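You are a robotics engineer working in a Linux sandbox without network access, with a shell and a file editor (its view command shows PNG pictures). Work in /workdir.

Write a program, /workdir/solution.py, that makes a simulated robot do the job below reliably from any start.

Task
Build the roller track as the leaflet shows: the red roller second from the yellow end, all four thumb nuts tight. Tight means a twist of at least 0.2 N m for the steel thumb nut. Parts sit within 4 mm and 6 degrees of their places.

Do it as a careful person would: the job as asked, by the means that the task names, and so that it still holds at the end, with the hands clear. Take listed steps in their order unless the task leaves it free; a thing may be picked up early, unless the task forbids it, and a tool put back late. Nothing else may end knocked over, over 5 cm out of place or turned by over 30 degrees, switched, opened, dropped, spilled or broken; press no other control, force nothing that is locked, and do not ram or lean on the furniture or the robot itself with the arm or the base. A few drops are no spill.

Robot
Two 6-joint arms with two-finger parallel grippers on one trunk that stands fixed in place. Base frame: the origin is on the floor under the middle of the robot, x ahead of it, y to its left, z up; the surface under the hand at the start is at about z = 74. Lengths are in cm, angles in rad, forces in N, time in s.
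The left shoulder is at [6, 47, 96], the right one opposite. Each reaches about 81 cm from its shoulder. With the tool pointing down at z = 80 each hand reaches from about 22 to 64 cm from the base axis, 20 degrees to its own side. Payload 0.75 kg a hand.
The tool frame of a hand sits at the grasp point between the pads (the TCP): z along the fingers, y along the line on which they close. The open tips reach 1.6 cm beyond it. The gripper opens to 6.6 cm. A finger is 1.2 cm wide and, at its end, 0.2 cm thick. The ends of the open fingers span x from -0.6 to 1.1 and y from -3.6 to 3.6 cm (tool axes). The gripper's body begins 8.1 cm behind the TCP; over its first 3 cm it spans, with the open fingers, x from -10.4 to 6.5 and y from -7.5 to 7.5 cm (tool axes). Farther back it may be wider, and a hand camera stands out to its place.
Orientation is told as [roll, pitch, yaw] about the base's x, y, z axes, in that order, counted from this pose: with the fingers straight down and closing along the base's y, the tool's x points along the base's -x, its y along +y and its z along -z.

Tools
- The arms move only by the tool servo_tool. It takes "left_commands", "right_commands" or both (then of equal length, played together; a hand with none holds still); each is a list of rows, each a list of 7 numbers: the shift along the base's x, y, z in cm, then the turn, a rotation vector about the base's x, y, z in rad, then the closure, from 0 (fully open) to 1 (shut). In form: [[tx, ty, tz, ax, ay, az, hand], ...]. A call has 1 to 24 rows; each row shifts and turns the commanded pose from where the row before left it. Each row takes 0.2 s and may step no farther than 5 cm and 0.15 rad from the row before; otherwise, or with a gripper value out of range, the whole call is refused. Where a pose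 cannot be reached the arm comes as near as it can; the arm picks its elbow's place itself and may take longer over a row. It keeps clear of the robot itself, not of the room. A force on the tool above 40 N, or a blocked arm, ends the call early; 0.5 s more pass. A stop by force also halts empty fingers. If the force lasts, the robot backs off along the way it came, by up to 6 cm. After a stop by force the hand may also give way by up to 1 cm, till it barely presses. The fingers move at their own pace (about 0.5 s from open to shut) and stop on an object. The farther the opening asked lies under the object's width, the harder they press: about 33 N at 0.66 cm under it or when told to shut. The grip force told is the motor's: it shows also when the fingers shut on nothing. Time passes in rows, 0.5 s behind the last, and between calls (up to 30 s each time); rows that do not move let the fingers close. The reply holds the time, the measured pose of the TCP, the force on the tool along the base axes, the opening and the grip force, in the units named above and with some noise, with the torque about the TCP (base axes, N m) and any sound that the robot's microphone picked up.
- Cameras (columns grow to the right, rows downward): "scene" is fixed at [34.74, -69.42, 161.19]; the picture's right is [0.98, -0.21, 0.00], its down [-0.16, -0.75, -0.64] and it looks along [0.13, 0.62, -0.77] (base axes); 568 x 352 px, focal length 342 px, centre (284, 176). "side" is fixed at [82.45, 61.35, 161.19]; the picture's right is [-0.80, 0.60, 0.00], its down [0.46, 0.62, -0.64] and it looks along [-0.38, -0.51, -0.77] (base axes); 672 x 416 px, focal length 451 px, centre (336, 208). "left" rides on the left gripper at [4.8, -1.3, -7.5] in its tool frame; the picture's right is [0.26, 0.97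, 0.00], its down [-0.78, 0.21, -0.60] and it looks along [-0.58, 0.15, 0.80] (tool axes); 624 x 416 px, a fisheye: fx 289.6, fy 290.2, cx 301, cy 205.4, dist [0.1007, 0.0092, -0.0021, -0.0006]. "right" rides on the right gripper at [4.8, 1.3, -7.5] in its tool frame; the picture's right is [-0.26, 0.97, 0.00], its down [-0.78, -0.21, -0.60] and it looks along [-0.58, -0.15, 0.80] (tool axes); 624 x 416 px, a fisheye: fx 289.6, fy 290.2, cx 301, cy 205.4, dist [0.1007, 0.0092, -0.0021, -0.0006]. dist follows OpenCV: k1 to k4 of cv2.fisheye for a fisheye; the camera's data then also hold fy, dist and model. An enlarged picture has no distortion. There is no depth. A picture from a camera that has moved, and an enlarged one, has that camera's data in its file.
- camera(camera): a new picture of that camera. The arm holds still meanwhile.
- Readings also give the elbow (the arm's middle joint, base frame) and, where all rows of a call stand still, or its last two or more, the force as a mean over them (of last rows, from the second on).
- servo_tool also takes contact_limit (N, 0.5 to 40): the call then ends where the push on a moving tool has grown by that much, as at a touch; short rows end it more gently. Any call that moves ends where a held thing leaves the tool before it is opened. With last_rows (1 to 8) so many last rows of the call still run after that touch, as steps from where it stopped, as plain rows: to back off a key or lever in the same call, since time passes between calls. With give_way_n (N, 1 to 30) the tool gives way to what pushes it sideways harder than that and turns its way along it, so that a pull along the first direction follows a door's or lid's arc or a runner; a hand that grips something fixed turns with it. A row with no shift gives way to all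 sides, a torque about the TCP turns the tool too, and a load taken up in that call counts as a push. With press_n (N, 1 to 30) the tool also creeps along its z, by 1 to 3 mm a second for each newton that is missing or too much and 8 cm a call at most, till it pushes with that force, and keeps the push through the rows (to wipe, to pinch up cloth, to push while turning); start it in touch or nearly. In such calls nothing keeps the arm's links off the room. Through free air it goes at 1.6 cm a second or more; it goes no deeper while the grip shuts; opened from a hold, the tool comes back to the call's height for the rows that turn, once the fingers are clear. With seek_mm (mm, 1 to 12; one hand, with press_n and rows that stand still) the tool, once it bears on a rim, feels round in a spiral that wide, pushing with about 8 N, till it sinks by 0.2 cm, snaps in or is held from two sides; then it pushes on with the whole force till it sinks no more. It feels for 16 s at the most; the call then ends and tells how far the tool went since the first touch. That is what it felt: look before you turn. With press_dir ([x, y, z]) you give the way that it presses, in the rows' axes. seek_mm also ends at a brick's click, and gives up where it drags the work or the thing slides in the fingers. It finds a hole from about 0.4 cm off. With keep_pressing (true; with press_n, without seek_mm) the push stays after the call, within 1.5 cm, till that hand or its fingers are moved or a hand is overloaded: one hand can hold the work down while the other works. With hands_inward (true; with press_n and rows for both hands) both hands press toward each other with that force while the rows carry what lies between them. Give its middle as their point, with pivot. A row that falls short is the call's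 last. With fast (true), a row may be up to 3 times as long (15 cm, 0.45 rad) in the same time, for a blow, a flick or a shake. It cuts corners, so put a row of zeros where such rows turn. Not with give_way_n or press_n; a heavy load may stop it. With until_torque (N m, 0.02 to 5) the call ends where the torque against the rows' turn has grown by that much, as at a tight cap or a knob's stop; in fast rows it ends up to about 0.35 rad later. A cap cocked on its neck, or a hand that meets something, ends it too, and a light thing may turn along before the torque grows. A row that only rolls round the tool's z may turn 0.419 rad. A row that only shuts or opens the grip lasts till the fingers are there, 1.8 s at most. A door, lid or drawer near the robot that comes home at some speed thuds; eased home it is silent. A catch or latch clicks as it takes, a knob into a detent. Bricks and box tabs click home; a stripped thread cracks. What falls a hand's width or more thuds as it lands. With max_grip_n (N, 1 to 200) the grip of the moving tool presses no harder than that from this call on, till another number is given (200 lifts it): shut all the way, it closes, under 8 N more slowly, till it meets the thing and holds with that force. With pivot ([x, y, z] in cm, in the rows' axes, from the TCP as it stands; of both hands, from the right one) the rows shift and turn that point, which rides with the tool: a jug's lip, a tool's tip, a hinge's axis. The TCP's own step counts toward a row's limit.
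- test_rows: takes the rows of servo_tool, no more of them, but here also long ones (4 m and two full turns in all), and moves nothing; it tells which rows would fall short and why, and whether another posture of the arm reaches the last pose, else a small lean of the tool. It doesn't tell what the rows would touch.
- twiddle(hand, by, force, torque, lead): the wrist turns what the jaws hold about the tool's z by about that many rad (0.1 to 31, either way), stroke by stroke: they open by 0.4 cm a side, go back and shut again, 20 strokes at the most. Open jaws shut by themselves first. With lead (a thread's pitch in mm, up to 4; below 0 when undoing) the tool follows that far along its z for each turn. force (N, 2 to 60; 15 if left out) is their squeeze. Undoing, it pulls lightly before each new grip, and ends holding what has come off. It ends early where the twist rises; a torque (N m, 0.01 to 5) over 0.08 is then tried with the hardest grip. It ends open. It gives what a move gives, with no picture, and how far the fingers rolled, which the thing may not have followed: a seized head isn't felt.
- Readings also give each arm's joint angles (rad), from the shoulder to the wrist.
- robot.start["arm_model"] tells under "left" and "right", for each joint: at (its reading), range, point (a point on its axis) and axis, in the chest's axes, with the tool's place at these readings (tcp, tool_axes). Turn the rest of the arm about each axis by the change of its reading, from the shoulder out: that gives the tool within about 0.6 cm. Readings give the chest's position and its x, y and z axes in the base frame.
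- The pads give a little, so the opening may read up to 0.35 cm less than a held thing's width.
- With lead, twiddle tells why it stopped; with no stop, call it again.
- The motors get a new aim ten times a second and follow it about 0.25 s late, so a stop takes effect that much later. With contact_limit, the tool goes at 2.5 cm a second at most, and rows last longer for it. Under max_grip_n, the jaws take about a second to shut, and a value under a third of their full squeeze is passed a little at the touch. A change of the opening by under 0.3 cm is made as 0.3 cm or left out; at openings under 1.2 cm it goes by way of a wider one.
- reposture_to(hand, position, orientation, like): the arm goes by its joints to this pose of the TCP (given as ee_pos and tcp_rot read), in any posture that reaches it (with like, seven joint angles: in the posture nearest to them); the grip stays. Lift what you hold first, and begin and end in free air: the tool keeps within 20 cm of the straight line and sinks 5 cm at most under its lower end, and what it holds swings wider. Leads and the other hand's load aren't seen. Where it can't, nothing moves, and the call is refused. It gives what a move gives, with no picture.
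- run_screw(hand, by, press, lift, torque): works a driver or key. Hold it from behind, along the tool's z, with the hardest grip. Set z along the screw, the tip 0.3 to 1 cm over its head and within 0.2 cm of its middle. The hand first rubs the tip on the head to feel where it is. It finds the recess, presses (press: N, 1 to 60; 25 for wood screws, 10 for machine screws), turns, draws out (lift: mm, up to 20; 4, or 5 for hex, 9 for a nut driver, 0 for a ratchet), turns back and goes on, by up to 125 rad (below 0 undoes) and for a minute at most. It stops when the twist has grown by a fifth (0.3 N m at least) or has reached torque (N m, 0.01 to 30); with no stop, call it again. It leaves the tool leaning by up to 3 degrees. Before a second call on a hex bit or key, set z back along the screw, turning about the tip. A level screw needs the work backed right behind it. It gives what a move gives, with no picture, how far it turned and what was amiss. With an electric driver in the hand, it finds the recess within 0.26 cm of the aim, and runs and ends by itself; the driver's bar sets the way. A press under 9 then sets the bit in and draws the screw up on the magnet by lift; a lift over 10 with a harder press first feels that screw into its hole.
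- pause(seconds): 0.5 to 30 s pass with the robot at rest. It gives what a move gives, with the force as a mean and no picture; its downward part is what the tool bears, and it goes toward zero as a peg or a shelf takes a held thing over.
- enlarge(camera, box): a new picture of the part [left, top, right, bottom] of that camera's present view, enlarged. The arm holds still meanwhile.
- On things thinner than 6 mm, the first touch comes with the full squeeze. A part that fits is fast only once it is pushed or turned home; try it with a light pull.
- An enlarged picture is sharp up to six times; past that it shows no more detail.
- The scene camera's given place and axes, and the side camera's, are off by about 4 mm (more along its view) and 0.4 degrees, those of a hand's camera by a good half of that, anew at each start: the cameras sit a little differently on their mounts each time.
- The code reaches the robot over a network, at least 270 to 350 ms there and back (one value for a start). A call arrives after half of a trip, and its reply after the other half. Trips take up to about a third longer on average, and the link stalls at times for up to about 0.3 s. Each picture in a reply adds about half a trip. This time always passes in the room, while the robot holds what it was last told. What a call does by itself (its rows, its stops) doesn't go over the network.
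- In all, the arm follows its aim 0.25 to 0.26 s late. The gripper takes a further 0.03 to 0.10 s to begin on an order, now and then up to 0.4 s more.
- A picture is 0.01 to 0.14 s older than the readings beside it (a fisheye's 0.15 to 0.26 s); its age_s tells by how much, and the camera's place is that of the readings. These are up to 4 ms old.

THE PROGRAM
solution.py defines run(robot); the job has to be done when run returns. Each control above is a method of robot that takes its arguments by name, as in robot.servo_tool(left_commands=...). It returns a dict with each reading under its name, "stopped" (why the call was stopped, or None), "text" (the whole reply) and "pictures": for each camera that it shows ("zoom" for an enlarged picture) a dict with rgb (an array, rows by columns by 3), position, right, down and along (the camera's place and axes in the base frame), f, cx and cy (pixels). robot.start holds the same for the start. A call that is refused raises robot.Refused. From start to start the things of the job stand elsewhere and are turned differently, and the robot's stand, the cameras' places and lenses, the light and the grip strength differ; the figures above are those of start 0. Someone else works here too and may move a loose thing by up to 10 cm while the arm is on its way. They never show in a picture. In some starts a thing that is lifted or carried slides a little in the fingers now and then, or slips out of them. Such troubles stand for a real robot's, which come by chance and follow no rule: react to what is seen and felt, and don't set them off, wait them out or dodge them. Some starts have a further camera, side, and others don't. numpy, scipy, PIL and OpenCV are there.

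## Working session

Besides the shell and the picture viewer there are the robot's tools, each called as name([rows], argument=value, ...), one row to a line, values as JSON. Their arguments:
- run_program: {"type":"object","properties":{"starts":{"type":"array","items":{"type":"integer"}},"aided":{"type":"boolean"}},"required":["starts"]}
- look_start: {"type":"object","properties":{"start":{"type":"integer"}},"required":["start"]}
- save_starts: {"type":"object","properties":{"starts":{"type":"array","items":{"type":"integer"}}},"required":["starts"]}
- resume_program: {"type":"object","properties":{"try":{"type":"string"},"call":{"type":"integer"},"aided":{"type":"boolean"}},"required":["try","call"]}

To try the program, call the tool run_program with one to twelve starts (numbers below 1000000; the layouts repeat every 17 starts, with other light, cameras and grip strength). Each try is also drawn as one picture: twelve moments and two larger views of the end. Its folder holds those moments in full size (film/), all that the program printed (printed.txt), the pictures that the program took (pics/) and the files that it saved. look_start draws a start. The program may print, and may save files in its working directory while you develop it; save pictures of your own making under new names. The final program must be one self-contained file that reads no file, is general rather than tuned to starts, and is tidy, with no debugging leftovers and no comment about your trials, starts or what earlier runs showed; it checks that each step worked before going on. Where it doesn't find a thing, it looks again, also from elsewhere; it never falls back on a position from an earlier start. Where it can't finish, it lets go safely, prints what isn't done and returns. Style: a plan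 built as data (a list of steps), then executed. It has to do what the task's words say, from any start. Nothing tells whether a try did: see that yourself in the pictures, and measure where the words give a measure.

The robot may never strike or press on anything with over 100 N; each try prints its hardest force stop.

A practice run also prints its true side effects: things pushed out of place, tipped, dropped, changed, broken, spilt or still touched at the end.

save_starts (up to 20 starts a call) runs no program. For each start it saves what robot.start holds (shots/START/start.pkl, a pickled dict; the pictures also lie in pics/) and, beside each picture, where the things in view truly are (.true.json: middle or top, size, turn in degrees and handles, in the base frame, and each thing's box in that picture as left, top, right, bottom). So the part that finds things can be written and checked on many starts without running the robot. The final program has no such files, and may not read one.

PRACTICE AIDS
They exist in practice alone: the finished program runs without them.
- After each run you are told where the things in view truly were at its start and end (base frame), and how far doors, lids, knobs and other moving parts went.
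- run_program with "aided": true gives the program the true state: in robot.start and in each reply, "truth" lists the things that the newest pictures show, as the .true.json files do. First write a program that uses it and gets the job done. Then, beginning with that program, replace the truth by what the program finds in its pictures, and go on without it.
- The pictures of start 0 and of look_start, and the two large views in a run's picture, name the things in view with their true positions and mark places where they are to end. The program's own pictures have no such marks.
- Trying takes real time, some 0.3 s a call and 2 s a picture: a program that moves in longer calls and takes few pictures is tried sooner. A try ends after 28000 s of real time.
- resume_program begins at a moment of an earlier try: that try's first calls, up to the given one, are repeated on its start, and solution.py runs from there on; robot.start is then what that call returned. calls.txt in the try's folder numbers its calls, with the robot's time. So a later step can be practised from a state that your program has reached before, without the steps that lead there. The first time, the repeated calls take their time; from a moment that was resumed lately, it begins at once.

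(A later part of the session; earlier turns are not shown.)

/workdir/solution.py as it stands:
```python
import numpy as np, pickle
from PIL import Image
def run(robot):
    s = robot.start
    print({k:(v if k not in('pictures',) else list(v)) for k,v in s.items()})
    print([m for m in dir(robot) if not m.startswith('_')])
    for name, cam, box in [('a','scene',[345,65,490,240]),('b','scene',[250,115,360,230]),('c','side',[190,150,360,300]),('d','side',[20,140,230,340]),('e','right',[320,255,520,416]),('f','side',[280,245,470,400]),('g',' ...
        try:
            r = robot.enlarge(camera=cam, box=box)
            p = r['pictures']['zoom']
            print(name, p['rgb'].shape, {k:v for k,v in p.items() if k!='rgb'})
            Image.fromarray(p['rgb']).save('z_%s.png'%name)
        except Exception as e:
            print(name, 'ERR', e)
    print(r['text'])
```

```bash
cd /workdir; cat > /tmp/mont.py <<'EOF'
import pickle, numpy as np, cv2, json, glob, os
ims=[]
for s in range(17):
    d=pickle.load(open(f'shots/{s}/start.pkl','rb'))
    im=d['pictures']['scene']['rgb'].copy()
    print(s, list(d['pictures']), im.shape, np.round(d['pictures']['scene']['position'],0), d['pictures']['scene']['f'], d['left_ee_pos'], d['right_ee_pos'], d['chest position'], [ (np.round(d['pictures'][k]['position'],0), d['pictures'][k]['f'], d['pictures'][k]['rgb'].shape) for k in d['pictures'] if k=='side'])
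    im=cv2.resize(im,(568,352))
    cv2.putText(im,str(s),(5,25),0,0.9,(255,255,0),2)
    ims.append(im)
ims.append(np.zeros_like(ims[0]))
for k in range(2):
    M=np.vstack([np.hstack(ims[k*9+r*3:k*9+r*3+3]) for r in range(3)])
    cv2.imwrite(f'/tmp/m{k}.png',M[:,:,::-1])
EOF
python3 /tmp/mont.py
python3 -c "
import json,glob,os
for s in range(10,17):
    seen={}
    for f in glob.glob(f'shots/{s}/pics/*.true.json'):
        for t in json.load(open(f))['things']:
            seen[(t['name'],tuple(t['centre']))]=t
    d={}
    for (n,c),t in seen.items(): d.setdefault(n,[]).append((c[0],c[1],int(t['yaw'])))
    print(s, {n[:9]:d[n] for n in sorted(d)})
"
```

```text
0 ['scene', 'right', 'left', 'side'] (352, 568, 3) [ 35. -69. 161.] 341.6 [27.57, 8.59, 105.81] [34.45, -23.5, 101.81] [0.0, 0.02, 96.0] [(array([ 82.,  61., 161.]), 450.9, (416, 672, 3))]
1 ['scene', 'right', 'left', 'side'] (352, 568, 3) [ 85. -65. 159.] 337.2 [35.2, 0.85, 99.65] [34.6, -37.05, 101.64] [0.0, -0.0, 96.01] [(array([ -19., -117.,  210.]), 571.5, (416, 672, 3))]
2 ['scene', 'right', 'left', 'side'] (352, 568, 3) [ 11. -65. 196.] 483.6 [32.19, 14.54, 104.97] [32.84, -12.81, 102.67] [-0.0, -0.01, 96.0] [(array([ 67., -43., 169.]), 395.0, (416, 672, 3))]
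3 ['scene', 'right', 'left', 'side'] (352, 568, 3) [ 78.  42. 172.] 345.6 [34.88, 4.36, 96.78] [34.18, -24.03, 107.89] [0.0, -0.0, 96.01] [(array([ 17.,  51., 172.]), 404.6, (416, 672, 3))]
4 ['scene', 'right', 'left', 'side'] (352, 568, 3) [-53. -76. 207.] 483.6 [32.08, 14.88, 104.41] [38.69, -15.32, 96.76] [0.01, -0.0, 95.99] [(array([ 77., -65., 145.]), 418.8, (416, 672, 3))]
5 ['scene', 'right', 'left', 'side'] (352, 568, 3) [ 86. -74. 195.] 463.7 [35.1, 2.6, 98.95] [38.42, -36.54, 102.69] [0.03, 0.01, 96.0] [(array([  11., -105.,  166.]), 571.5, (416, 672, 3))]
6 ['scene', 'right', 'left', 'side'] (352, 568, 3) [-20. -49. 143.] 483.6 [34.67, 6.15, 99.46] [45.0, -31.56, 100.55] [0.0, 0.02, 96.0] [(array([  74., -110.,  161.]), 571.5, (416, 672, 3))]
7 ['scene', 'right', 'left', 'side'] (352, 568, 3) [  3.  64. 167.] 386.8 [33.6, 10.7, 99.46] [40.92, -25.54, 103.0] [-0.0, -0.0, 96.0] [(array([ 74.,  66., 169.]), 375.8, (416, 672, 3))]
8 ['scene', 'right', 'left', 'side'] (352, 568, 3) [ 63. -58. 159.] 345.6 [27.51, 8.78, 106.28] [32.36, -14.08, 104.12] [-0.01, -0.01, 96.01] [(array([  0., -78., 183.]), 571.5, (416, 672, 3))]
9 ['scene', 'right', 'left', 'side'] (352, 568, 3) [ 78. -63. 152.] 342.9 [34.17, 8.67, 100.74] [40.16, -33.13, 109.65] [0.01, 0.01, 96.0] [(array([ -41., -106.,  199.]), 571.5, (416, 672, 3))]
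10 ['scene', 'right', 'left', 'side'] (352, 568, 3) [ 73. -59. 171.] 301.4 [35.09, 2.3, 96.68] [32.69, -26.01, 107.29] [0.0, 0.02, 95.99] [(array([  4., -54., 171.]), 436.7, (416, 672, 3))]
11 ['scene', 'right', 'left', 'side'] (352, 568, 3) [  5. -99. 160.] 483.6 [27.32, 9.17, 108.09] [30.13, -18.49, 108.7] [0.0, -0.02, 96.01] [(array([ 83., -68., 143.]), 423.0, (416, 672, 3))]
12 ['scene', 'right', 'left', 'side'] (352, 568, 3) [ 15. -60. 169.] 405.9 [34.49, 7.18, 100.43] [41.74, -27.8, 104.15] [-0.01, 0.01, 96.0] [(array([ 81.,  46., 169.]), 505.9, (416, 672, 3))]
13 ['scene', 'right', 'left', 'side'] (352, 568, 3) [-11.  62. 197.] 483.6 [33.36, 11.52, 101.36] [35.69, -21.63, 106.49] [0.01, -0.02, 96.0] [(array([ -8., -98., 221.]), 571.5, (416, 672, 3))]
14 ['scene', 'right', 'left', 'side'] (352, 568, 3) [  5. -51. 159.] 441.8 [32.58, 13.54, 104.14] [32.38, -13.97, 100.85] [0.01, 0.02, 96.0] [(array([  70., -115.,  211.]), 571.5, (416, 672, 3))]
15 ['scene', 'right', 'left', 'side'] (352, 568, 3) [ 69. -72. 149.] 326.4 [34.8, 5.34, 98.91] [29.39, -19.56, 109.87] [-0.0, -0.0, 95.99] [(array([ -2., -99., 170.]), 571.5, (416, 672, 3))]
16 ['scene', 'right', 'left', 'side'] (352, 568, 3) [ 31. -82. 139.] 370.8 [34.75, 5.56, 98.96] [36.22, -20.75, 102.58] [0.0, 0.0, 96.01] [(array([  22., -147.,  175.]), 571.5, (416, 672, 3))]
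10 {'brake rol': [(53.1, 20.1, -88)], 'end stop': [(40.1, 36.8, 170)], 'entry blo': [(34.6, 24.4, 101)], 'guide rai': [(29.5, -10.9, -93), (35.9, -5.4, -91)], 'plain rol': [(52.6, 32.1, -88), (52.8, 26.1, -88), (51.8, -28.4, -89), (51.9, -34.4, -89), (56.7, -49.7, 97)], 'roller re': [(52.8, 26.1, -88)], 'steel thu': [(31.3, -33.7, -75), (41.4, -41.0, 121), (39.6, -31.8, -66), (34.2, -49.4, 149)], 'track fra': [(49.2, -6.4, -92)]}
11 {'brake rol': [(61.0, 30.2, -87)], 'end stop': [(41.4, 33.2, 6)], 'entry blo': [(43.9, 49.6, -160)], 'guide rai': [(32.3, 7.6, -85), (38.5, 6.4, -91)], 'plain rol': [(57.4, 55.7, -129), (60.7, 36.2, -87), (64.2, -21.5, -112), (62.0, -27.1, -112), (59.8, -32.7, -112)], 'steel thu': [(46.5, -16.3, -37), (46.9, -23.8, -129), (35.3, -29.4, -170), (47.6, -29.1, -68)], 'track fra': [(57.6, 6.3, -86)]}
12 {'brake rol': [(51.0, 23.4, -95)], 'end stop': [(34.1, 32.1, 95)], 'entry blo': [(38.4, 45.8, 81)], 'guide rai': [(27.9, 1.3, -84), (34.5, -0.4, -93)], 'plain rol': [(52.0, 35.3, -95), (51.5, 29.3, -95), (54.3, -23.9, -73), (56.0, -29.7, -73), (57.8, -35.4, -73)], 'roller re': [(56.0, -29.7, -73)], 'steel thu': [(29.2, -20.8, -84), (40.1, -37.4, 30), (28.1, -30.7, -152), (51.4, -47.7, 170)], 'track fra': [(49.6, 0.6, -96)]}
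13 {'brake rol': [(51.0, 28.9, -87)], 'end stop': [(34.4, 34.5, 46)], 'entry blo': [(68.2, 40.6, -55)], 'guide rai': [(31.2, 8.3, -92), (38.7, 7.3, -96)], 'plain rol': [(50.4, 40.9, -87), (50.7, 34.9, -87), (53.3, -19.1, -85), (53.8, -25.0, -85), (54.3, -31.0, -85)], 'roller re': [(53.8, -25.0, -85)], 'steel thu': [(37.5, -13.8, 36), (33.1, -22.1, 52), (40.6, -23.3, -158), (53.3, -39.0, 150)], 'track fra': [(58.7, 5.3, -97)]}
14 {'brake rol': [(56.9, 30.1, -93)], 'end stop': [(40.4, 33.2, 174)], 'entry blo': [(32.9, 40.8, -24)], 'guide rai': [(33.8, 4.0, -90), (44.6, 4.2, -95)], 'plain rol': [(61.2, 52.3, -102), (57.2, 36.0, -93), (58.4, -15.2, -93), (58.0, -21.2, -93), (57.7, -27.2, -93)], 'roller re': [(58.0, -21.2, -93)], 'steel thu': [(34.3, -20.9, 169), (47.1, -33.6, -50), (43.8, -22.4, -30), (57.9, -37.0, -167)], 'track fra': [(59.4, 7.3, -89)]}
15 {'brake rol': [(51.6, 28.0, -105)], 'end stop': [(33.8, 44.5, 28)], 'entry blo': [(35.6, 29.1, 164)], 'guide rai': [(29.1, 1.9, -90), (35.6, 2.5, -93)], 'plain rol': [(54.7, 39.6, -105), (53.2, 33.8, -105), (55.6, -23.3, -91), (55.5, -29.3, -91), (55.4, -35.3, -91)], 'roller re': [(53.2, 33.8, -105)], 'steel thu': [(32.4, -26.7, 127), (44.5, -46.4, 106), (37.2, -19.4, -77), (40.2, -30.0, -122)], 'track fra': [(51.0, 0.0, -92)]}
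16 {'brake rol': [(51.5, 25.3, -101)], 'end stop': [(37.5, 35.6, 178)], 'entry blo': [(31.2, 34.2, -14)], 'guide rai': [(30.4, 4.5, -90), (34.5, -11.0, -91)], 'plain rol': [(53.7, 37.0, -101), (52.6, 31.1, -101), (57.7, -28.3, -129), (53.9, -33.0, -129), (50.1, -37.7, -129)], 'roller re': [(53.9, -33.0, -129)], 'steel thu': [(34.5, -32.8, -25), (28.0, -30.4, 85), (28.2, -20.5, -16), (34.5, -42.4, 148)], 'track fra': [(52.6, 2.0, -87)]}
```

View /tmp/m0.png

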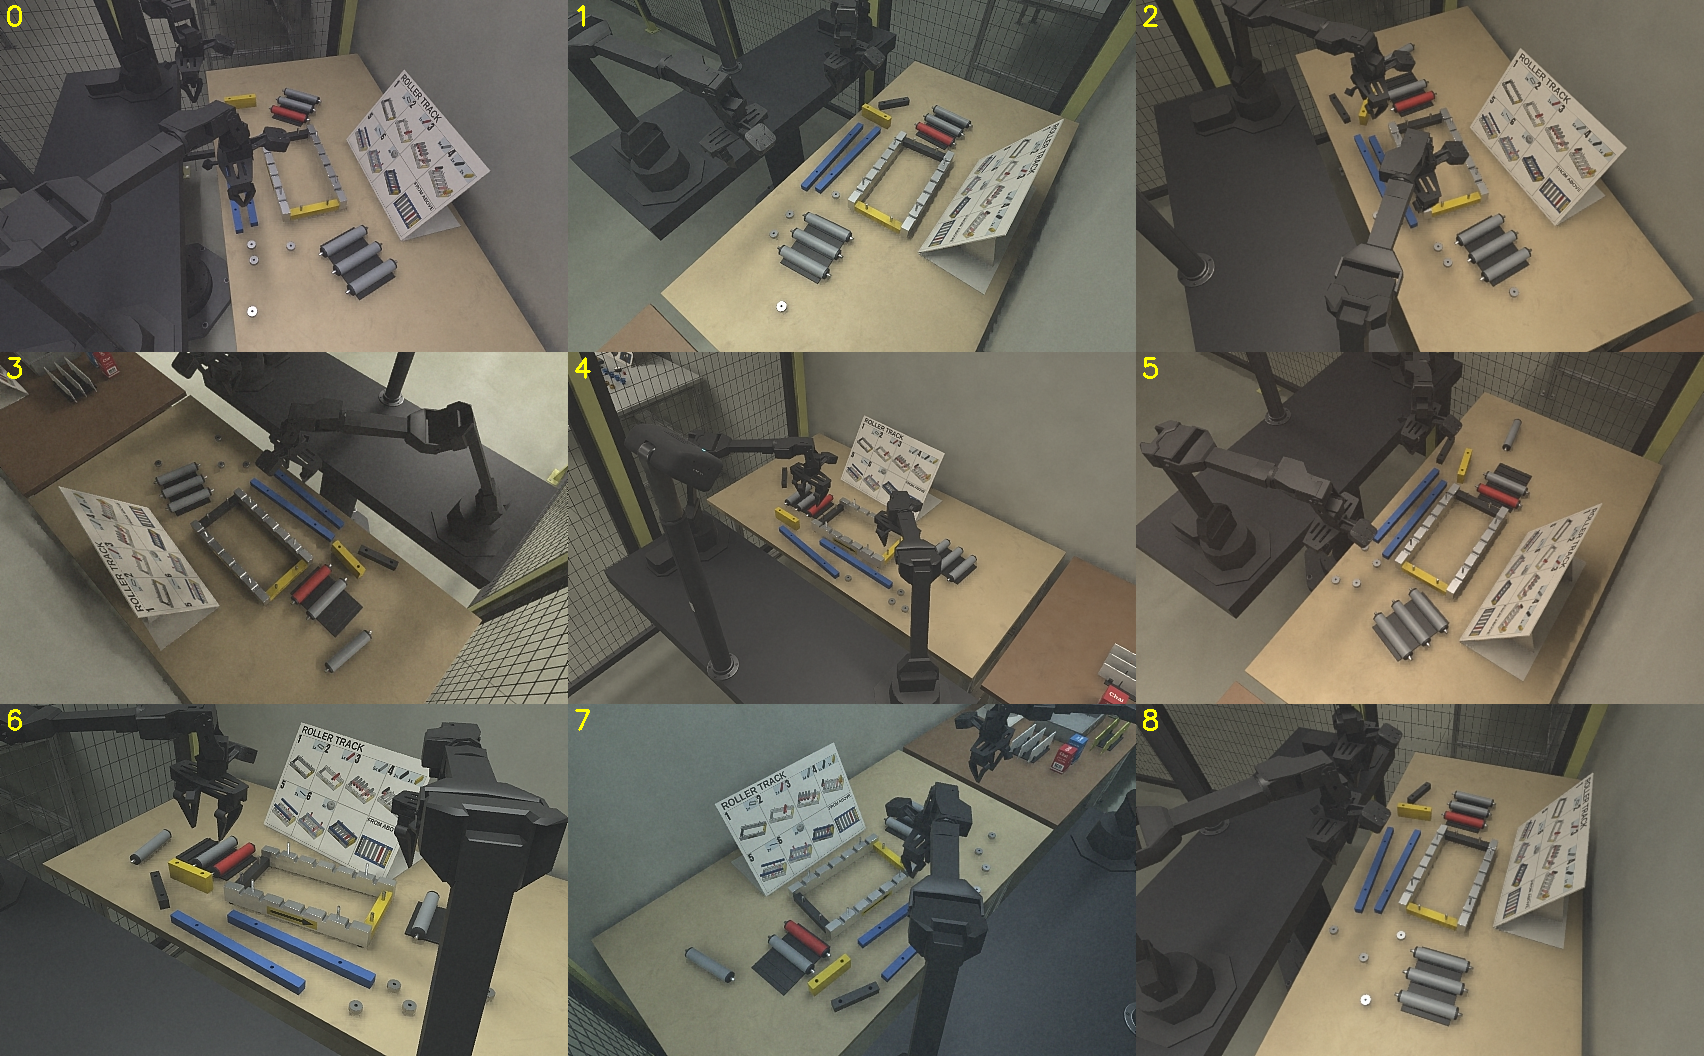

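View /tmp/m1.png

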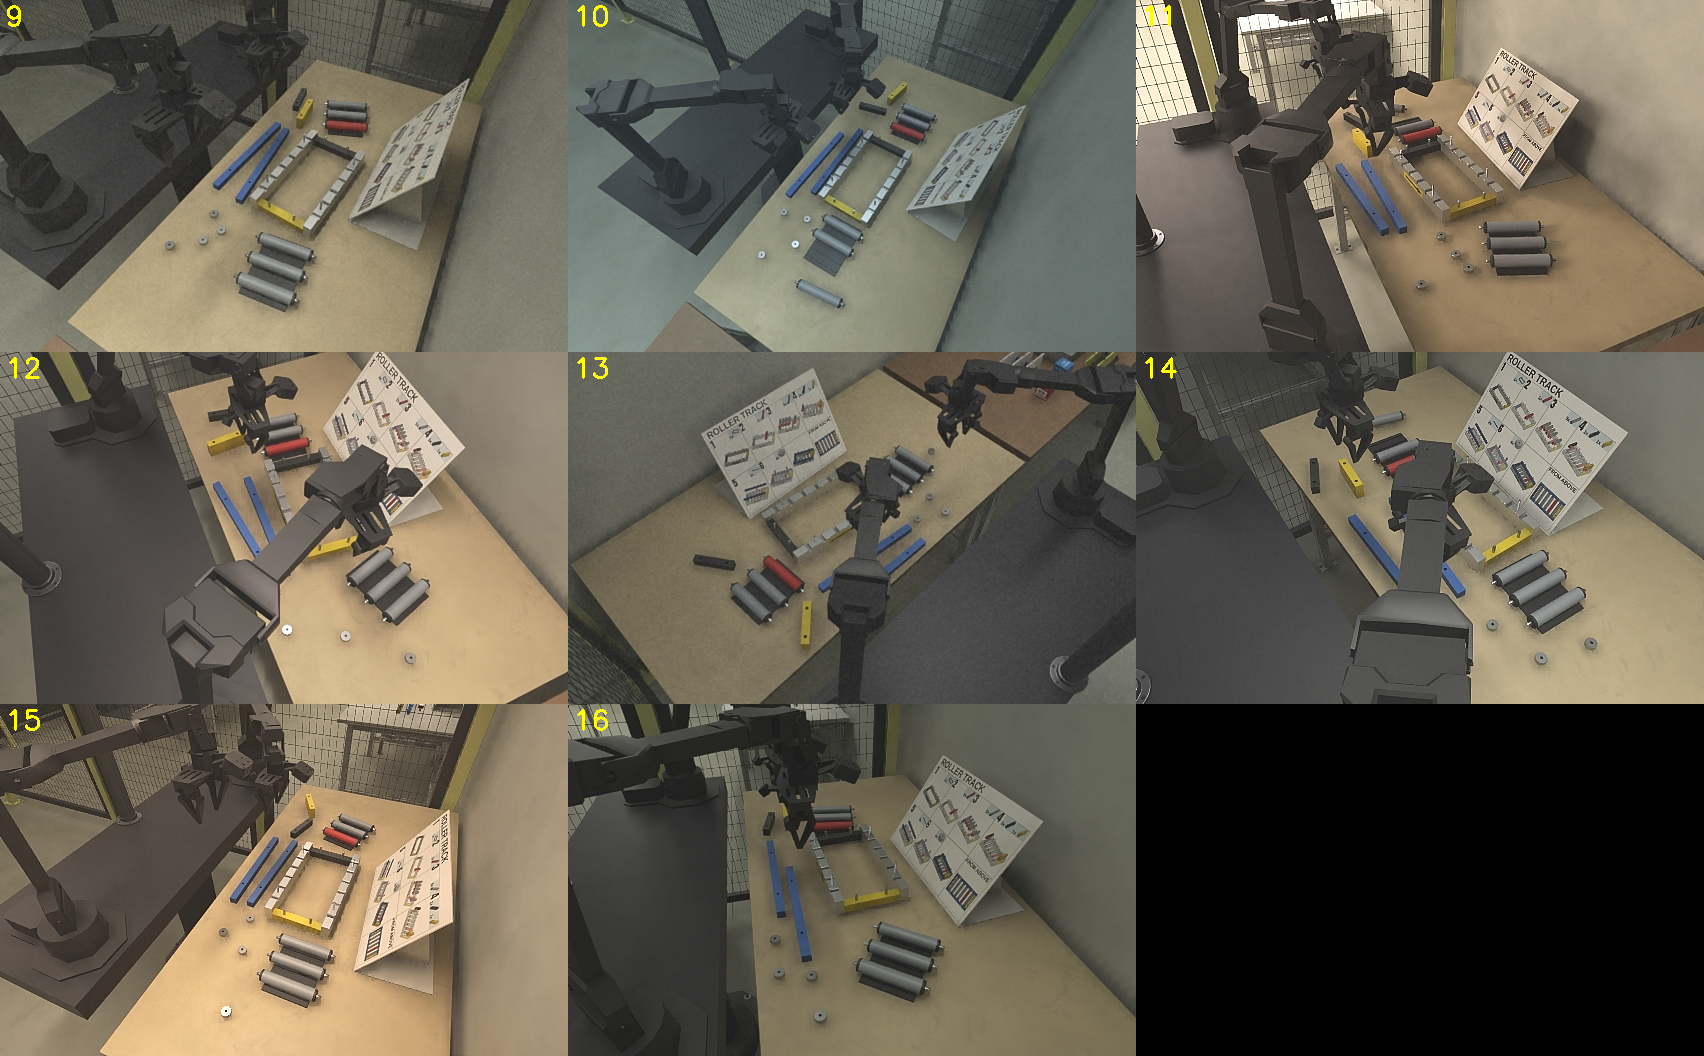

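```bash
cd /workdir; python3 -c "
import pickle,numpy as np
for s in range(17):
    d=pickle.load(open(f'shots/{s}/start.pkl','rb'))
    m=d['arm_model']
    p=d['pictures']
    print(s, m['left']['point'][1], m['right']['point'][1], [(p[k]['f'],p[k].get('fy'),p[k]['cx'],p[k]['cy'],p[k].get('dist'),p[k]['rgb'].shape) for k in ('left','right')])
"
mkdir -p dev; cat > dev/base.py <<'EOF'
import numpy as np, cv2, time, pickle
from scipy.spatial.transform import Rotation as Rot
R0=np.diag([-1.,1.,-1.])
def rv(v): return Rot.from_rotvec(v).as_matrix()
def vr(R): return Rot.from_matrix(R).as_rotvec()
def rpy(r,p,y): return Rot.from_euler('xyz',[r,p,y]).as_matrix()@R0
class Bot:
    def __init__(s,robot):
        s.r=robot; s.last=robot.start; s.grip={'left':0.,'right':0.}; s.log=[]
    def pose(s,h): return np.array(s.last[h+'_ee_pos']), rpy(*s.last[h+'_tcp_rot'])
    def call(s,name,**k):
        r=getattr(s.r,name)(**k)
        if 'left_ee_pos' in r: s.last=r
        return r
    def rows(s,h,rows,**k):
        r=None
        for i in range(0,len(rows),24):
            r=s.call('servo_tool',**{h+'_commands':[[float(x) for x in q] for q in rows[i:i+24]]},**k)
            if r['stopped']: print('STOP',r['stopped']); break
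        return r
    def shift(s,h,d,w=(0,0,0),step=3.,**k):
        d=np.array(d,float); w=np.array(w,float)
        n=int(max(1,np.ceil(np.linalg.norm(d)/step),np.ceil(np.linalg.norm(w)/0.13)))
        return s.rows(h,[[*(d/n),*(w/n),s.grip[h]]]*n,**k)
    def goto(s,h,p,R,it=1,**k):
        for i in range(it):
            p0,Rc=s.pose(h)
            r=s.shift(h,np.array(p)-p0,vr(R@Rc.T),**k)
        return r
    def hand(s,h,c,**k):
        s.grip[h]=c
        return s.rows(h,[[0,0,0,0,0,0,c]],**k)
    def show(s,h,tag=''):
        l=s.last
        print(tag,'t',l['time_s'],l[h+'_ee_pos'],l[h+'_tcp_rot'],'F',l[h+'_wrist_force'],'T',l[h+'_ft_torque'],'w',l[h+'_grip_width'],l[h+'_gripper_force'],'q',l[h+'_joint angles'],l['stopped'])
    def snap(s,cam,tag,box=None):
        r=s.call('camera',camera=cam) if box is None else s.call('enlarge',camera=cam,box=box)
        p=r['pictures'][cam if box is None else 'zoom']
        s.log.append(dict(tag=tag,cam=cam,box=box,pic=p,read={k:v for k,v in s.last.items() if k not in('pictures','text','arm_model')},truth=r.get('truth')))
        return p
    def save(s): pickle.dump(s.log,open('log.pkl','wb'))
EOF
cat > dev/e1.py <<'EOF'
def run(robot):
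    b=Bot(robot); t0=time.time()
    b.goto('left',[25,35,105],rpy(0,0,0)); print(time.time()-t0, list(b.last['pictures']), b.last['text'])
    h='right'
    for i,(p,a) in enumerate([([46,-10,98],(0,0,0)),([42,-8,90],(0,0,0)),([48,-17,90],(0,0,1.2)),([36,-12,86],(0,0,0.3)),([45,-20,86],(0,0,1.57)),([42,-6,88],(0,0,-1.57))]):
        t0=time.time()
        for k in range(3):
            b.goto(h,p,rpy(*a)); b.show(h,str(p))
        t1=time.time()
        b.snap(h,f'v{i}')
        t2=time.time()
        b.snap(h,f'v{i}z',[190,60,430,300])
        print('real',t1-t0,t2-t1,time.time()-t2)
    b.goto(h,[42,-8,92],rpy(0,0,0),it=2)
    for d in [0.05,0.05,0.05,0.05,0.1,0.1,0.2,-0.05,-0.05,-0.1,-0.1,-0.2,-0.2]:
        b.shift(h,[d,0,0]); b.show(h,'dx %g'%d)
    for d in [0.05,0.05,0.1,0.1,0.2,0.2,-0.1,-0.1,-0.2,-0.2,-0.2]:
        b.shift(h,[0,0,d]); b.show(h,'dz %g'%d)
    b.save()
EOF
cat dev/base.py dev/e1.py > solution.py
```

```text
0 [6.0, 47.0, 0.0] [6.0, -47.0, 0.0] [(289.6, 290.2, 301.0, 205.4, array([ 0.1007,  0.0092, -0.0021, -0.0006]), (416, 624, 3)), (289.6, 290.2, 301.0, 205.4, array([ 0.1007,  0.0092, -0.0021, -0.0006]), (416, 624, 3))]
1 [6.0, 47.0, 0.0] [6.0, -47.0, 0.0] [(289.6, 290.2, 301.0, 205.4, array([ 0.1007,  0.0092, -0.0021, -0.0006]), (416, 624, 3)), (289.6, 290.2, 301.0, 205.4, array([ 0.1007,  0.0092, -0.0021, -0.0006]), (416, 624, 3))]
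2 [6.0, 47.0, 0.0] [6.0, -47.0, 0.0] [(289.6, 290.2, 301.0, 205.4, array([ 0.1007,  0.0092, -0.0021, -0.0006]), (416, 624, 3)), (289.6, 290.2, 301.0, 205.4, array([ 0.1007,  0.0092, -0.0021, -0.0006]), (416, 624, 3))]
3 [6.0, 47.0, 0.0] [6.0, -47.0, 0.0] [(289.6, 290.2, 301.0, 205.4, array([ 0.1007,  0.0092, -0.0021, -0.0006]), (416, 624, 3)), (289.6, 290.2, 301.0, 205.4, array([ 0.1007,  0.0092, -0.0021, -0.0006]), (416, 624, 3))]
4 [6.0, 47.0, 0.0] [6.0, -47.0, 0.0] [(289.6, 290.2, 301.0, 205.4, array([ 0.1007,  0.0092, -0.0021, -0.0006]), (416, 624, 3)), (289.6, 290.2, 301.0, 205.4, array([ 0.1007,  0.0092, -0.0021, -0.0006]), (416, 624, 3))]
5 [6.0, 47.0, 0.0] [6.0, -47.0, 0.0] [(289.6, 290.2, 301.0, 205.4, array([ 0.1007,  0.0092, -0.0021, -0.0006]), (416, 624, 3)), (289.6, 290.2, 301.0, 205.4, array([ 0.1007,  0.0092, -0.0021, -0.0006]), (416, 624, 3))]
6 [6.0, 47.0, 0.0] [6.0, -47.0, 0.0] [(289.6, 290.2, 301.0, 205.4, array([ 0.1007,  0.0092, -0.0021, -0.0006]), (416, 624, 3)), (289.6, 290.2, 301.0, 205.4, array([ 0.1007,  0.0092, -0.0021, -0.0006]), (416, 624, 3))]
7 [6.0, 47.0, 0.0] [6.0, -47.0, 0.0] [(289.6, 290.2, 301.0, 205.4, array([ 0.1007,  0.0092, -0.0021, -0.0006]), (416, 624, 3)), (289.6, 290.2, 301.0, 205.4, array([ 0.1007,  0.0092, -0.0021, -0.0006]), (416, 624, 3))]
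8 [6.0, 47.0, 0.0] [6.0, -47.0, 0.0] [(289.6, 290.2, 301.0, 205.4, array([ 0.1007,  0.0092, -0.0021, -0.0006]), (416, 624, 3)), (289.6, 290.2, 301.0, 205.4, array([ 0.1007,  0.0092, -0.0021, -0.0006]), (416, 624, 3))]
9 [6.0, 47.0, 0.0] [6.0, -47.0, 0.0] [(289.6, 290.2, 301.0, 205.4, array([ 0.1007,  0.0092, -0.0021, -0.0006]), (416, 624, 3)), (289.6, 290.2, 301.0, 205.4, array([ 0.1007,  0.0092, -0.0021, -0.0006]), (416, 624, 3))]
10 [6.0, 47.0, 0.0] [6.0, -47.0, 0.0] [(289.6, 290.2, 301.0, 205.4, array([ 0.1007,  0.0092, -0.0021, -0.0006]), (416, 624, 3)), (289.6, 290.2, 301.0, 205.4, array([ 0.1007,  0.0092, -0.0021, -0.0006]), (416, 624, 3))]
11 [6.0, 47.0, 0.0] [6.0, -47.0, 0.0] [(289.6, 290.2, 301.0, 205.4, array([ 0.1007,  0.0092, -0.0021, -0.0006]), (416, 624, 3)), (289.6, 290.2, 301.0, 205.4, array([ 0.1007,  0.0092, -0.0021, -0.0006]), (416, 624, 3))]
12 [6.0, 47.0, 0.0] [6.0, -47.0, 0.0] [(289.6, 290.2, 301.0, 205.4, array([ 0.1007,  0.0092, -0.0021, -0.0006]), (416, 624, 3)), (289.6, 290.2, 301.0, 205.4, array([ 0.1007,  0.0092, -0.0021, -0.0006]), (416, 624, 3))]
13 [6.0, 47.0, 0.0] [6.0, -47.0, 0.0] [(289.6, 290.2, 301.0, 205.4, array([ 0.1007,  0.0092, -0.0021, -0.0006]), (416, 624, 3)), (289.6, 290.2, 301.0, 205.4, array([ 0.1007,  0.0092, -0.0021, -0.0006]), (416, 624, 3))]
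14 [6.0, 47.0, 0.0] [6.0, -47.0, 0.0] [(289.6, 290.2, 301.0, 205.4, array([ 0.1007,  0.0092, -0.0021, -0.0006]), (416, 624, 3)), (289.6, 290.2, 301.0, 205.4, array([ 0.1007,  0.0092, -0.0021, -0.0006]), (416, 624, 3))]
15 [6.0, 47.0, 0.0] [6.0, -47.0, 0.0] [(289.6, 290.2, 301.0, 205.4, array([ 0.1007,  0.0092, -0.0021, -0.0006]), (416, 624, 3)), (289.6, 290.2, 301.0, 205.4, array([ 0.1007,  0.0092, -0.0021, -0.0006]), (416, 624, 3))]
16 [6.0, 47.0, 0.0] [6.0, -47.0, 0.0] [(289.6, 290.2, 301.0, 205.4, array([ 0.1007,  0.0092, -0.0021, -0.0006]), (416, 624, 3)), (289.6, 290.2, 301.0, 205.4, array([ 0.1007,  0.0092, -0.0021, -0.0006]), (416, 624, 3))]
```

run_program(starts=[10], aided=true)

```text
start 10: the program ran to its end; ended at 72 s after 58 calls; force stops 0; side effects: none; picture: runs/003_start10/film.png
truly, at the start (base frame, cm): track frame middle [49.2, -6.4, 78.0], turned -92.0 degrees; plain roller middle [52.6, 32.1, 76.1], turned -88.0 degrees; plain roller middle [52.8, 26.1, 76.1], turned -88.0 degrees; plain roller middle [51.8, -28.4, 76.1], turned -89.0 degrees; plain roller middle [51.9, -34.4, 76.1], turned -89.0 degrees; brake roller middle [53.1, 20.1, 76.1], turned -88.0 degrees; plain roller middle [56.7, -49.7, 75.5], turned 97.0 degrees; guide rail middle [29.5, -10.9, 75.1], turned -93.0 degrees; guide rail middle [35.9, -5.4, 75.1], turned -91.0 degrees; end stop middle [40.1, 36.8, 76.3], turned 170.0 degrees; entry block middle [34.6, 24.4, 75.3], turned 101.0 degrees; steel thumb nut middle [31.3, -33.7, 74.7], turned -75.0 degrees; steel thumb nut middle [41.4, -41.0, 74.7], turned 121.0 degrees; steel thumb nut middle [39.6, -31.8, 74.7], turned -66.0 degrees; steel thumb nut middle [34.2, -49.4, 74.7],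 turned 149.0 degrees; roller rest middle [52.8, 26.1, 74.5], turned -88.0 degrees
truly, at the end (base frame, cm): track frame middle [49.2, -6.4, 78.0], turned -92.0 degrees; plain roller middle [52.6, 32.1, 76.1], turned -88.0 degrees; plain roller middle [52.8, 26.1, 76.1], turned -88.0 degrees; plain roller middle [51.8, -28.4, 76.1], turned -89.0 degrees; plain roller middle [51.9, -34.4, 76.1], turned -89.0 degrees; brake roller middle [53.1, 20.1, 76.1], turned -88.0 degrees; plain roller middle [56.7, -49.7, 75.5], turned 97.0 degrees; guide rail middle [29.5, -10.9, 75.1], turned -93.0 degrees; guide rail middle [35.9, -5.4, 75.1], turned -91.0 degrees; end stop middle [40.1, 36.8, 76.3], turned 170.0 degrees; entry block middle [34.6, 24.4, 75.3], turned 101.0 degrees; steel thumb nut middle [31.3, -33.7, 74.7], turned -75.0 degrees; steel thumb nut middle [41.4, -41.0, 74.7], turned 121.0 degrees; steel thumb nut middle [39.6, -31.8, 74.7], turned -66.0 degrees; steel thumb nut middle [34.2, -49.4, 74.7], turned 149.0 degrees; roller rest middle [51.9, -34.4, 74.5], turned -89.0 degrees
817, 0.672, 0.0, 0.99, 0.002, 1.466, 0.813] None
dx -0.1 t 57.0 [42.56, -7.98, 93.07] [0.01, -0.009, 0.003] F [6.6, 7.0, 2.9] T [-0.15, 0.21, -0.04] w 6.6 0.0 q [0.817, 0.672, 0.0, 0.991, 0.002, 1.466, 0.813] None
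dx -0.1 t 58.0 [42.56, -7.98, 93.06] [0.01, -0.009, 0.003] F [5.3, 7.2, 2.1] T [-0.15, 0.22, 0.0] w 6.6 0.0 q [0.817, 0.672, 0.0, 0.991, 0.002, 1.464, 0.813] None
dx -0.2 t 59.1 [42.38, -8.1, 92.75] [0.005, -0.003, 0.005] F [9.4, 10.8, 1.8] T [-0.18, 0.23, 0.03] w 6.6 0.0 q [0.819, 0.672, 0.0, 1.002, 0.002, 1.463, 0.813] None
dx -0.2 t 60.3 [42.14, -8.1, 92.4] [0.0, 0.0, 0.005] F [11.2, 13.0, 1.5] T [-0.16, 0.22, 0.0] w 6.6 0.0 q [0.822, 0.672, 0.0, 1.014, 0.002, 1.457, 0.815] None
dz 0.05 t 61.3 [42.13, -8.11, 92.41] [0.0, 0.0, 0.005] F [11.4, 12.1, 1.2] T [-0.13, 0.22, 0.01] w 6.6 0.0 q [0.822, 0.67, 0.0, 1.014, 0.002, 1.457, 0.815] None
dz 0.05 t 62.4 [42.12, -8.11, 92.43] [0.0, 0.0, 0.005] F [8.0, 7.3, -0.7] T [0.08, 0.0, 0.05] w 6.6 0.1 q [0.822, 0.67, 0.0, 1.014, 0.002, 1.457, 0.817] None
dz 0.1 t 63.7 [42.1, -8.13, 92.4] [0.0, 0.002, 0.005] F [11.7, 12.7, 0.8] T [-0.06, 0.14, 0.0] w 6.6 0.1 q [0.822, 0.67, 0.0, 1.018, 0.002, 1.457, 0.817] None
dz 0.1 t 64.8 [42.09, -8.14, 92.43] [0.0, 0.002, 0.005] F [5.6, 6.5, -3.3] T [0.22, -0.16, -0.02] w 6.6 0.1 q [0.822, 0.668, 0.0, 1.018, 0.002, 1.457, 0.817] None
dz 0.2 t 65.9 [42.03, -8.16, 92.44] [-0.003, 0.004, 0.005] F [4.5, 3.3, -3.6] T [0.27, -0.12, 0.03] w 6.6 0.1 q [0.822, 0.668, 0.0, 1.018, 0.002, 1.461, 0.817] None
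dz 0.2 t 66.9 [42.0, -8.22, 92.6] [-0.005, 0.005, 0.005] F [0.9, -0.1, -5.6] T [0.23, -0.17, -0.02] w 6.6 0.1 q [0.822, 0.667, 0.0, 1.014, 0.002, 1.47, 0.817] None
dz -0.1 t 68.0 [42.03, -8.17, 92.72] [-0.003, 0.004, 0.005] F [0.2, -0.1, -4.5] T [0.14, -0.06, 0.01] w 6.6 0.0 q [0.822, 0.667, 0.0, 1.011, 0.002, 1.47, 0.817] None
dz -0.1 t 69.1 [42.01, -8.13, 92.76] [-0.002, 0.004, 0.005] F [5.6, 5.5, -1.3] T [-0.09, 0.15, 0.01] w 6.6 0.1 q [0.824, 0.667, 0.0, 1.009, 0.002, 1.47, 0.819] None
dz -0.2 t 70.2 [42.05, -8.04, 92.76] [0.002, 0.0, 0.005] F [9.3, 10.2, 0.8] T [-0.18, 0.22, 0.03] w 6.6 0.2 q [0.824, 0.667, 0.0, 1.009, 0.002, 1.466, 0.819] None
dz -0.2 t 71.2 [42.07, -8.03, 92.68] [0.003, -0.002, 0.005] F [10.5, 10.5, 2.8] T [-0.16, 0.19, -0.01] w 6.6 0.1 q [0.824, 0.667, 0.0, 1.014, 0.002, 1.459, 0.819] None
dz -0.2 t 72.3 [42.06, -8.02, 92.54] [0.004, -0.003, 0.005] F [10.5, 11.0, 1.9] T [-0.22, 0.19, 0.02] w 6.6 0.1 q [0.824, 0.665, 0.0, 1.019, 0.002, 1.454, 0.819] None
```

```bash
cd /workdir; cat runs/002*/printed.txt
```

```text
cat: 'runs/002*/printed.txt': No such file or directory
```

```bash
cd /workdir; head -c 9000 runs/003*/printed.txt | cut -c1-200; ls runs/003*/pics | head -30; python3 -c "
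import pickle,numpy as np,cv2
L=pickle.load(open('runs/003_start10/log.pkl','rb'))
a=[l['pic']['rgb'] for l in L if l['box'] is None]
cv2.imwrite('/tmp/a.png',np.vstack([np.hstack(a[:3]),np.hstack(a[3:])])[:,:,::-1])
a=[l['pic']['rgb'] for l in L if l['box'] is not None]
print([x.shape for x in a])
cv2.imwrite('/tmp/b.png',np.vstack([np.hstack(a[:3]),np.hstack(a[3:])])[:,:,::-1])
"
```

```text
3.941018581390381 [] time_s: 3.1
left_ee_pos: [25.32, 34.61, 105.81]
left_tcp_rot: [-0.012, -0.004, 0.0]
left_wrist_force: [3.9, -2.0, 2.4]
left_ft_torque: [-0.06, -0.27, 0.04]
left_grip_width: 6.6
left_gripper_force: 0.1
left_joint angles: [0.562, -0.435, 0.0, 2.004, 0.009, 1.564, 0.562]
left_elbow: [-0.1, 50.89, 125.7]
right_ee_pos: [32.69, -26.02, 107.27]
right_tcp_rot: [-0.011, 0.009, 0.003]
right_wrist_force: [1.7, 0.6, 1.1]
right_ft_torque: [-0.02, 0.17, 0.01]
right_grip_width: 6.6
right_gripper_force: 0.1
right_joint angles: [0.667, -0.058, 0.0, 1.597, -0.002, 1.616, 0.663]
right_elbow: [9.32, -44.4, 126.31]
left joints allow a turn about the tool's z of: [3.491, -2.443]
chest position: [0.0, 0.02, 95.99]
chest axes: [[1.0, 0.0, 0.0], [0.0, 1.0, 0.0], [0.0, 0.0, 1.0]]
[46, -10, 98] t 5.6 [45.76, -10.38, 97.63] [-0.002, 0.0, 0.004] F [-12.2, -11.1, -3.2] T [0.08, -0.2, 0.01] w 6.6 0.0 q [0.745, 0.719, 0.0, 0.754, 0.0, 1.67, 0.74] None
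[46, -10, 98] t 6.7 [46.19, -9.91, 98.07] [0.0, -0.002, 0.002] F [-13.8, -12.3, -5.6] T [0.12, -0.21, 0.0] w 6.6 0.0 q [0.745, 0.761, 0.0, 0.66, 0.0, 1.719, 0.742] None
[46, -10, 98] t 7.7 [46.15, -9.88, 97.73] [-0.002, 0.004, -0.005] F [9.4, 7.9, 4.2] T [-0.24, 0.15, 0.01] w 6.6 0.2 q [0.745, 0.764, 0.0, 0.667, 0.002, 1.716, 0.75] None
real 5.75483250617981 2.3909966945648193 2.054091215133667
[42, -8, 90] t 10.3 [41.52, -8.14, 89.02] [-0.018, 0.016, 0.0] F [12.9, 12.4, -2.0] T [-0.12, 0.2, 0.01] w 6.6 0.0 q [0.831, 0.696, 0.0, 1.082, 0.0, 1.388, 0.829] None
[42, -8, 90] t 11.5 [41.88, -7.99, 89.71] [-0.003, 0.002, -0.001] F [3.1, 4.0, -4.5] T [0.05, -0.05, -0.02] w 6.6 0.1 q [0.827, 0.688, 0.0, 1.073, 0.0, 1.386, 0.827] None
[42, -8, 90] t 12.6 [42.05, -7.97, 90.16] [0.0, -0.002, -0.002] F [-0.9, -1.2, -6.0] T [0.17, -0.22, -0.01] w 6.6 0.0 q [0.826, 0.686, 0.0, 1.065, 0.0, 1.391, 0.826] None
real 4.92120885848999 1.8417351245880127 1.6486639976501465
[48, -17, 90] t 16.7 [48.14, -17.07, 90.25] [0.063, 0.005, 1.197] F [0.0, 0.0, -3.2] T [0.03, -0.08, 0.01] w 6.6 0.1 q [0.599, 0.656, 0.0, 1.112, 0.049, 1.412, -0.607] None
[48, -17, 90] t 17.8 [48.18, -16.77, 89.94] [0.002, -0.002, 1.21] F [13.3, 10.0, 0.1] T [-0.09, 0.22, 0.0] w 6.6 0.1 q [0.621, 0.637, 0.0, 1.157, 0.002, 1.347, -0.59] None
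[48, -17, 90] t 18.9 [48.02, -16.97, 90.01] [-0.004, -0.002, 1.204] F [13.3, 9.5, 0.0] T [-0.11, 0.26, 0.01] w 6.6 0.1 q [0.621, 0.625, 0.0, 1.176, -0.003, 1.337, -0.583] None
real 6.89487886428833 2.4528446197509766 2.3113882541656494
[36, -12, 86] t 22.2 [35.97, -12.3, 86.39] [-0.04, 0.002, 0.295] F [9.0, 10.4, -2.4] T [-0.12, 0.19, -0.04] w 6.6 0.0 q [0.873, 0.49, 0.0, 1.539, -0.035, 1.134, 0.592] None
[36, -12, 86] t 23.4 [35.89, -11.91, 86.12] [-0.007, -0.003, 0.295] F [8.2, 9.8, -1.6] T [-0.24, 0.14, 0.03] w 6.6 0.0 q [0.869, 0.49, 0.0, 1.55, -0.009, 1.101, 0.578] None
[36, -12, 86] t 24.6 [35.96, -11.93, 86.01] [0.002, -0.006, 0.305] F [6.7, 8.1, -3.0] T [-0.11, 0.02, 0.02] w 6.6 0.0 q [0.864, 0.489, 0.0, 1.555, -0.002, 1.093, 0.559] None
real 5.138587236404419 2.062980890274048 2.1209778785705566
[45, -20, 86] t 28.6 [44.85, -20.01, 86.85] [0.031, -0.011, 1.56] F [-9.1, -7.0, 0.2] T [0.2, -0.23, -0.05] w 6.6 0.1 q [0.595, 0.527, 0.0, 1.459, 0.03, 1.176, -0.977] None
[45, -20, 86] t 29.6 [45.41, -19.91, 86.41] [0.002, -0.01, 1.578] F [0.8, 1.0, 3.2] T [-0.09, 0.26, -0.04] w 6.6 0.0 q [0.599, 0.536, 0.0, 1.461, 0.01, 1.141, -0.984] None
[45, -20, 86] t 30.7 [45.05, -20.0, 85.82] [0.002, 0.0, 1.569] F [4.0, 2.1, 2.9] T [-0.07, 0.28, -0.02] w 6.6 0.0 q [0.604, 0.536, 0.0, 1.482, 0.0, 1.126, -0.965] None
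real 5.36536979675293 2.699338912963867 2.76898455619812
[42, -6, 88] t 38.5 [41.87, -6.26, 87.65] [-0.022, -0.012, -1.564] F [-10.6, -11.5, -0.2] T [0.13, -0.26, 0.04] w 6.6 0.1 q [0.845, 0.778, 0.0, 0.981, 0.01, 1.407, 2.407] None
[42, -6, 88] t 39.6 [41.9, -6.02, 87.76] [-0.014, -0.014, -1.571] F [-5.3, -6.3, 0.6] T [-0.17, 0.22, -0.01] w 6.6 0.1 q [0.852, 0.78, 0.0, 0.972, 0.002, 1.408, 2.423] None
[42, -6, 88] t 40.6 [42.1, -5.84, 87.48] [-0.001, -0.002, -1.571] F [8.9, 10.4, 1.0] T [-0.26, 0.12, 0.0] w 6.6 0.0 q [0.852, 0.78, 0.0, 0.981, 0.002, 1.382, 2.423] None
real 9.64174199104309 3.1952426433563232 2.5517842769622803
dx 0.05 t 47.3 [42.16, -8.09, 92.21] [0.0, 0.003, 0.005] F [10.9, 12.2, 0.9] T [-0.12, 0.21, -0.01] w 6.6 0.0 q [0.82, 0.674, 0.0, 1.016, 0.002, 1.456, 0.815] None
dx 0.05 t 48.5 [42.15, -8.09, 92.23] [0.0, 0.003, 0.005] F [7.4, 6.4, -1.4] T [-0.03, 0.14, -0.02] w 6.6 0.0 q [0.82, 0.674, 0.0, 1.016, 0.002, 1.456, 0.815] None
dx 0.05 t 49.5 [42.17, -8.14, 92.25] [0.0, 0.002, 0.005] F [-2.6, -2.3, -5.8] T [0.24, -0.13, -0.01] w 6.6 0.1 q [0.82, 0.672, 0.0, 1.016, 0.002, 1.456, 0.815] None
dx 0.05 t 50.6 [42.18, -8.13, 92.29] [0.0, 0.002, 0.005] F [-0.1, -1.2, -4.1] T [0.15, -0.02, 0.02] w 6.6 0.0 q [0.82, 0.672, 0.0, 1.016, 0.002, 1.456, 0.815] None
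dx 0.1 t 51.6 [42.24, -8.04, 92.48] [0.003, -0.002, 0.005] F [-5.2, -4.6, -4.2] T [0.23, -0.14, 0.02] w 6.6 0.1 q [0.82, 0.672, 0.0, 1.009, 0.002, 1.457, 0.815] None
dx 0.1 t 52.8 [42.3, -7.96, 92.7] [0.007, -0.005, 0.005] F [-6.2, -6.4, -3.3] T [0.23, -0.13, 0.0] w 6.6 0.0 q [0.82, 0.672, 0.0, 1.004, 0.002, 1.459, 0.815] None
dx 0.2 t 53.8 [42.56, -7.96, 93.09] [0.012, -0.011, 0.003] F [-8.2, -8.0, -3.1] T [0.24, -0.16, -0.02] w 6.6 0.0 q [0.817, 0.67, 0.0, 0.991, 0.002, 1.464, 0.813] None
dx -0.05 t 54.9 [42.58, -7.96, 93.11] [0.012, -0.011, 0.003] F [-4.0, -5.4, -1.5] T [0.15, -0.01, -0.03] w 6.6 0.1 q [0.817, 0.67, 0.0, 0.99, 0.002, 1.464, 0.813] None
dx -0.05 t 55.9 [42.59, -7.95, 93.12] [0.012, -0.011, 0.003] F [2.1, 2.3, 1.3] T [-0.01, 0.07, 0.01] w 6.6 0.1 q [0.817, 0.672, 0.0, 0.99, 0.002, 1.466, 0.813] None
dx -0.1 t 57.0 [42.56, -7.98, 93.07] [0.01, -0.009, 0.003] F [6.6, 7.0, 2.9] T [-0.15, 0.21, -0.04] w 6.6 0.0 q [0.817, 0.672, 0.0, 0.991, 0.002, 1.466, 0.813] None
dx -0.1 t 58.0 [42.56, -7.98, 93.06] [0.01, -0.009, 0.003] F [5.3, 7.2, 2.1] T [-0.15, 0.22, 0.0] w 6.6 0.0 q [0.817, 0.672, 0.0, 0.991, 0.002, 1.464, 0.813] None
dx -0.2 t 59.1 [42.38, -8.1, 92.75] [0.005, -0.003, 0.005] F [9.4, 10.8, 1.8] T [-0.18, 0.23, 0.03] w 6.6 0.0 q [0.819, 0.672, 0.0, 1.002, 0.002, 1.463, 0.813] None
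dx -0.2 t 60.3 [42.14, -8.1, 92.4] [0.0, 0.0, 0.005] F [11.2, 13.0, 1.5] T [-0.16, 0.22, 0.0] w 6.6 0.0 q [0.822, 0.672, 0.0, 1.014, 0.002, 1.457, 0.815] None
dz 0.05 t 61.3 [42.13, -8.11, 92.41] [0.0, 0.0, 0.005] F [11.4, 12.1, 1.2] T [-0.13, 0.22, 0.01] w 6.6 0.0 q [0.822, 0.67, 0.0, 1.014, 0.002, 1.457, 0.815] None
dz 0.05 t 62.4 [42.12, -8.11, 92.43] [0.0, 0.0, 0.005] F [8.0, 7.3, -0.7] T [0.08, 0.0, 0.05] w 6.6 0.1 q [0.822, 0.67, 0.0, 1.014, 0.002, 1.457, 0.817] None
dz 0.1 t 63.7 [42.1, -8.13, 92.4] [0.0, 0.002, 0.005] F [11.7, 12.7, 0.8] T [-0.06, 0.14, 0.0] w 6.6 0.1 q [0.822, 0.67, 0.0, 1.018, 0.002, 1.457, 0.817] None
dz 0.1 t 64.8 [42.09, -8.14, 92.43] [0.0, 0.002, 0.005] F [5.6, 6.5, -3.3] T [0.22, -0.16, -0.02] w 6.6 0.1 q [0.822, 0.668, 0.0, 1.018, 0.002, 1.457, 0.817] None
dz 0.2 t 65.9 [42.03, -8.16, 92.44] [-0.003, 0.004, 0.005] F [4.5, 3.3, -3.6] T [0.27, -0.12, 0.03] w 6.6 0.1 q [0.822, 0.668, 0.0, 1.018, 0.002, 1.461, 0.817] None
dz 0.2 t 66.9 [42.0, -8.22, 92.6] [-0.005, 0.005, 0.005] F [0.9, -0.1, -5.6] T [0.23, -0.17, -0.02] w 6.6 0.1 q [0.822, 0.667, 0.0, 1.014, 0.002, 1.47, 0.817] None
dz -0.1 t 68.0 [42.03, -8.17, 92.72] [-0.003, 0.004, 0.005] F [0.2, -0.1, -4.5] T [0.14, -0.06, 0.01] w 6.6 0.0 q [0.822, 0.667, 0.0, 1.011, 0.002, 1.47, 0.817] None
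dz -0.1 t 69.1 [42.01, -8.13, 92.76] [-0.002, 0.004, 0.005] F [5.6, 5.5, -1.3] T [-0.09, 0.15, 0.01] w 6.6 0.1 q [0.824, 0.667, 0.0, 1.009, 0.002, 1.47, 0.819] None
dz -0.2 t 70.2 [42.05, -8.04, 92.76] [0.002, 0.0, 0.005] F [9.3, 10.2, 0.8] T [-0.18, 0.22, 0.03] w 6.6 0.2 q [0.824, 0.667, 0.0, 1.009, 0.002, 1.466, 0.819] None
dz -0.2 t 71.2 [42.07, -8.03, 92.68] [0.003, -0.002, 0.005] F [10.5, 10.5, 2.8] T [-0.16, 0.19, -0.01] w 6.6 0.1 q [0.824, 0.667, 0.0, 1.014, 0.002, 1.459, 0.819] None
dz -0.2 t 72.3 [42.06, -8.02, 92.54] [0.004, -0.003, 0.005] F [10.5, 11.0, 1.9] T [-0.22, 0.19, 0.02] w 6.6 0.1 q [0.824, 0.665, 0.0, 1.019, 0.002, 1.454, 0.819] None
000_left.json
000_left.png
000_right.json
000_right.png
000_scene.json
000_scene.png
000_side.json
000_side.png
006_right.json
006_right.png
007_zoom.json
007_zoom.png
012_right.json
012_right.png
013_zoom.json
013_zoom.png
018_right.json
018_right.png
019_zoom.json
019_zoom.png
024_right.json
024_right.png
025_zoom.json
025_zoom.png
030_right.json
030_right.png
031_zoom.json
031_zoom.png
037_right.json
037_right.png
[(624, 624, 3), (624, 624, 3), (624, 624, 3), (624, 624, 3), (624, 624, 3), (624, 624, 3)]
```

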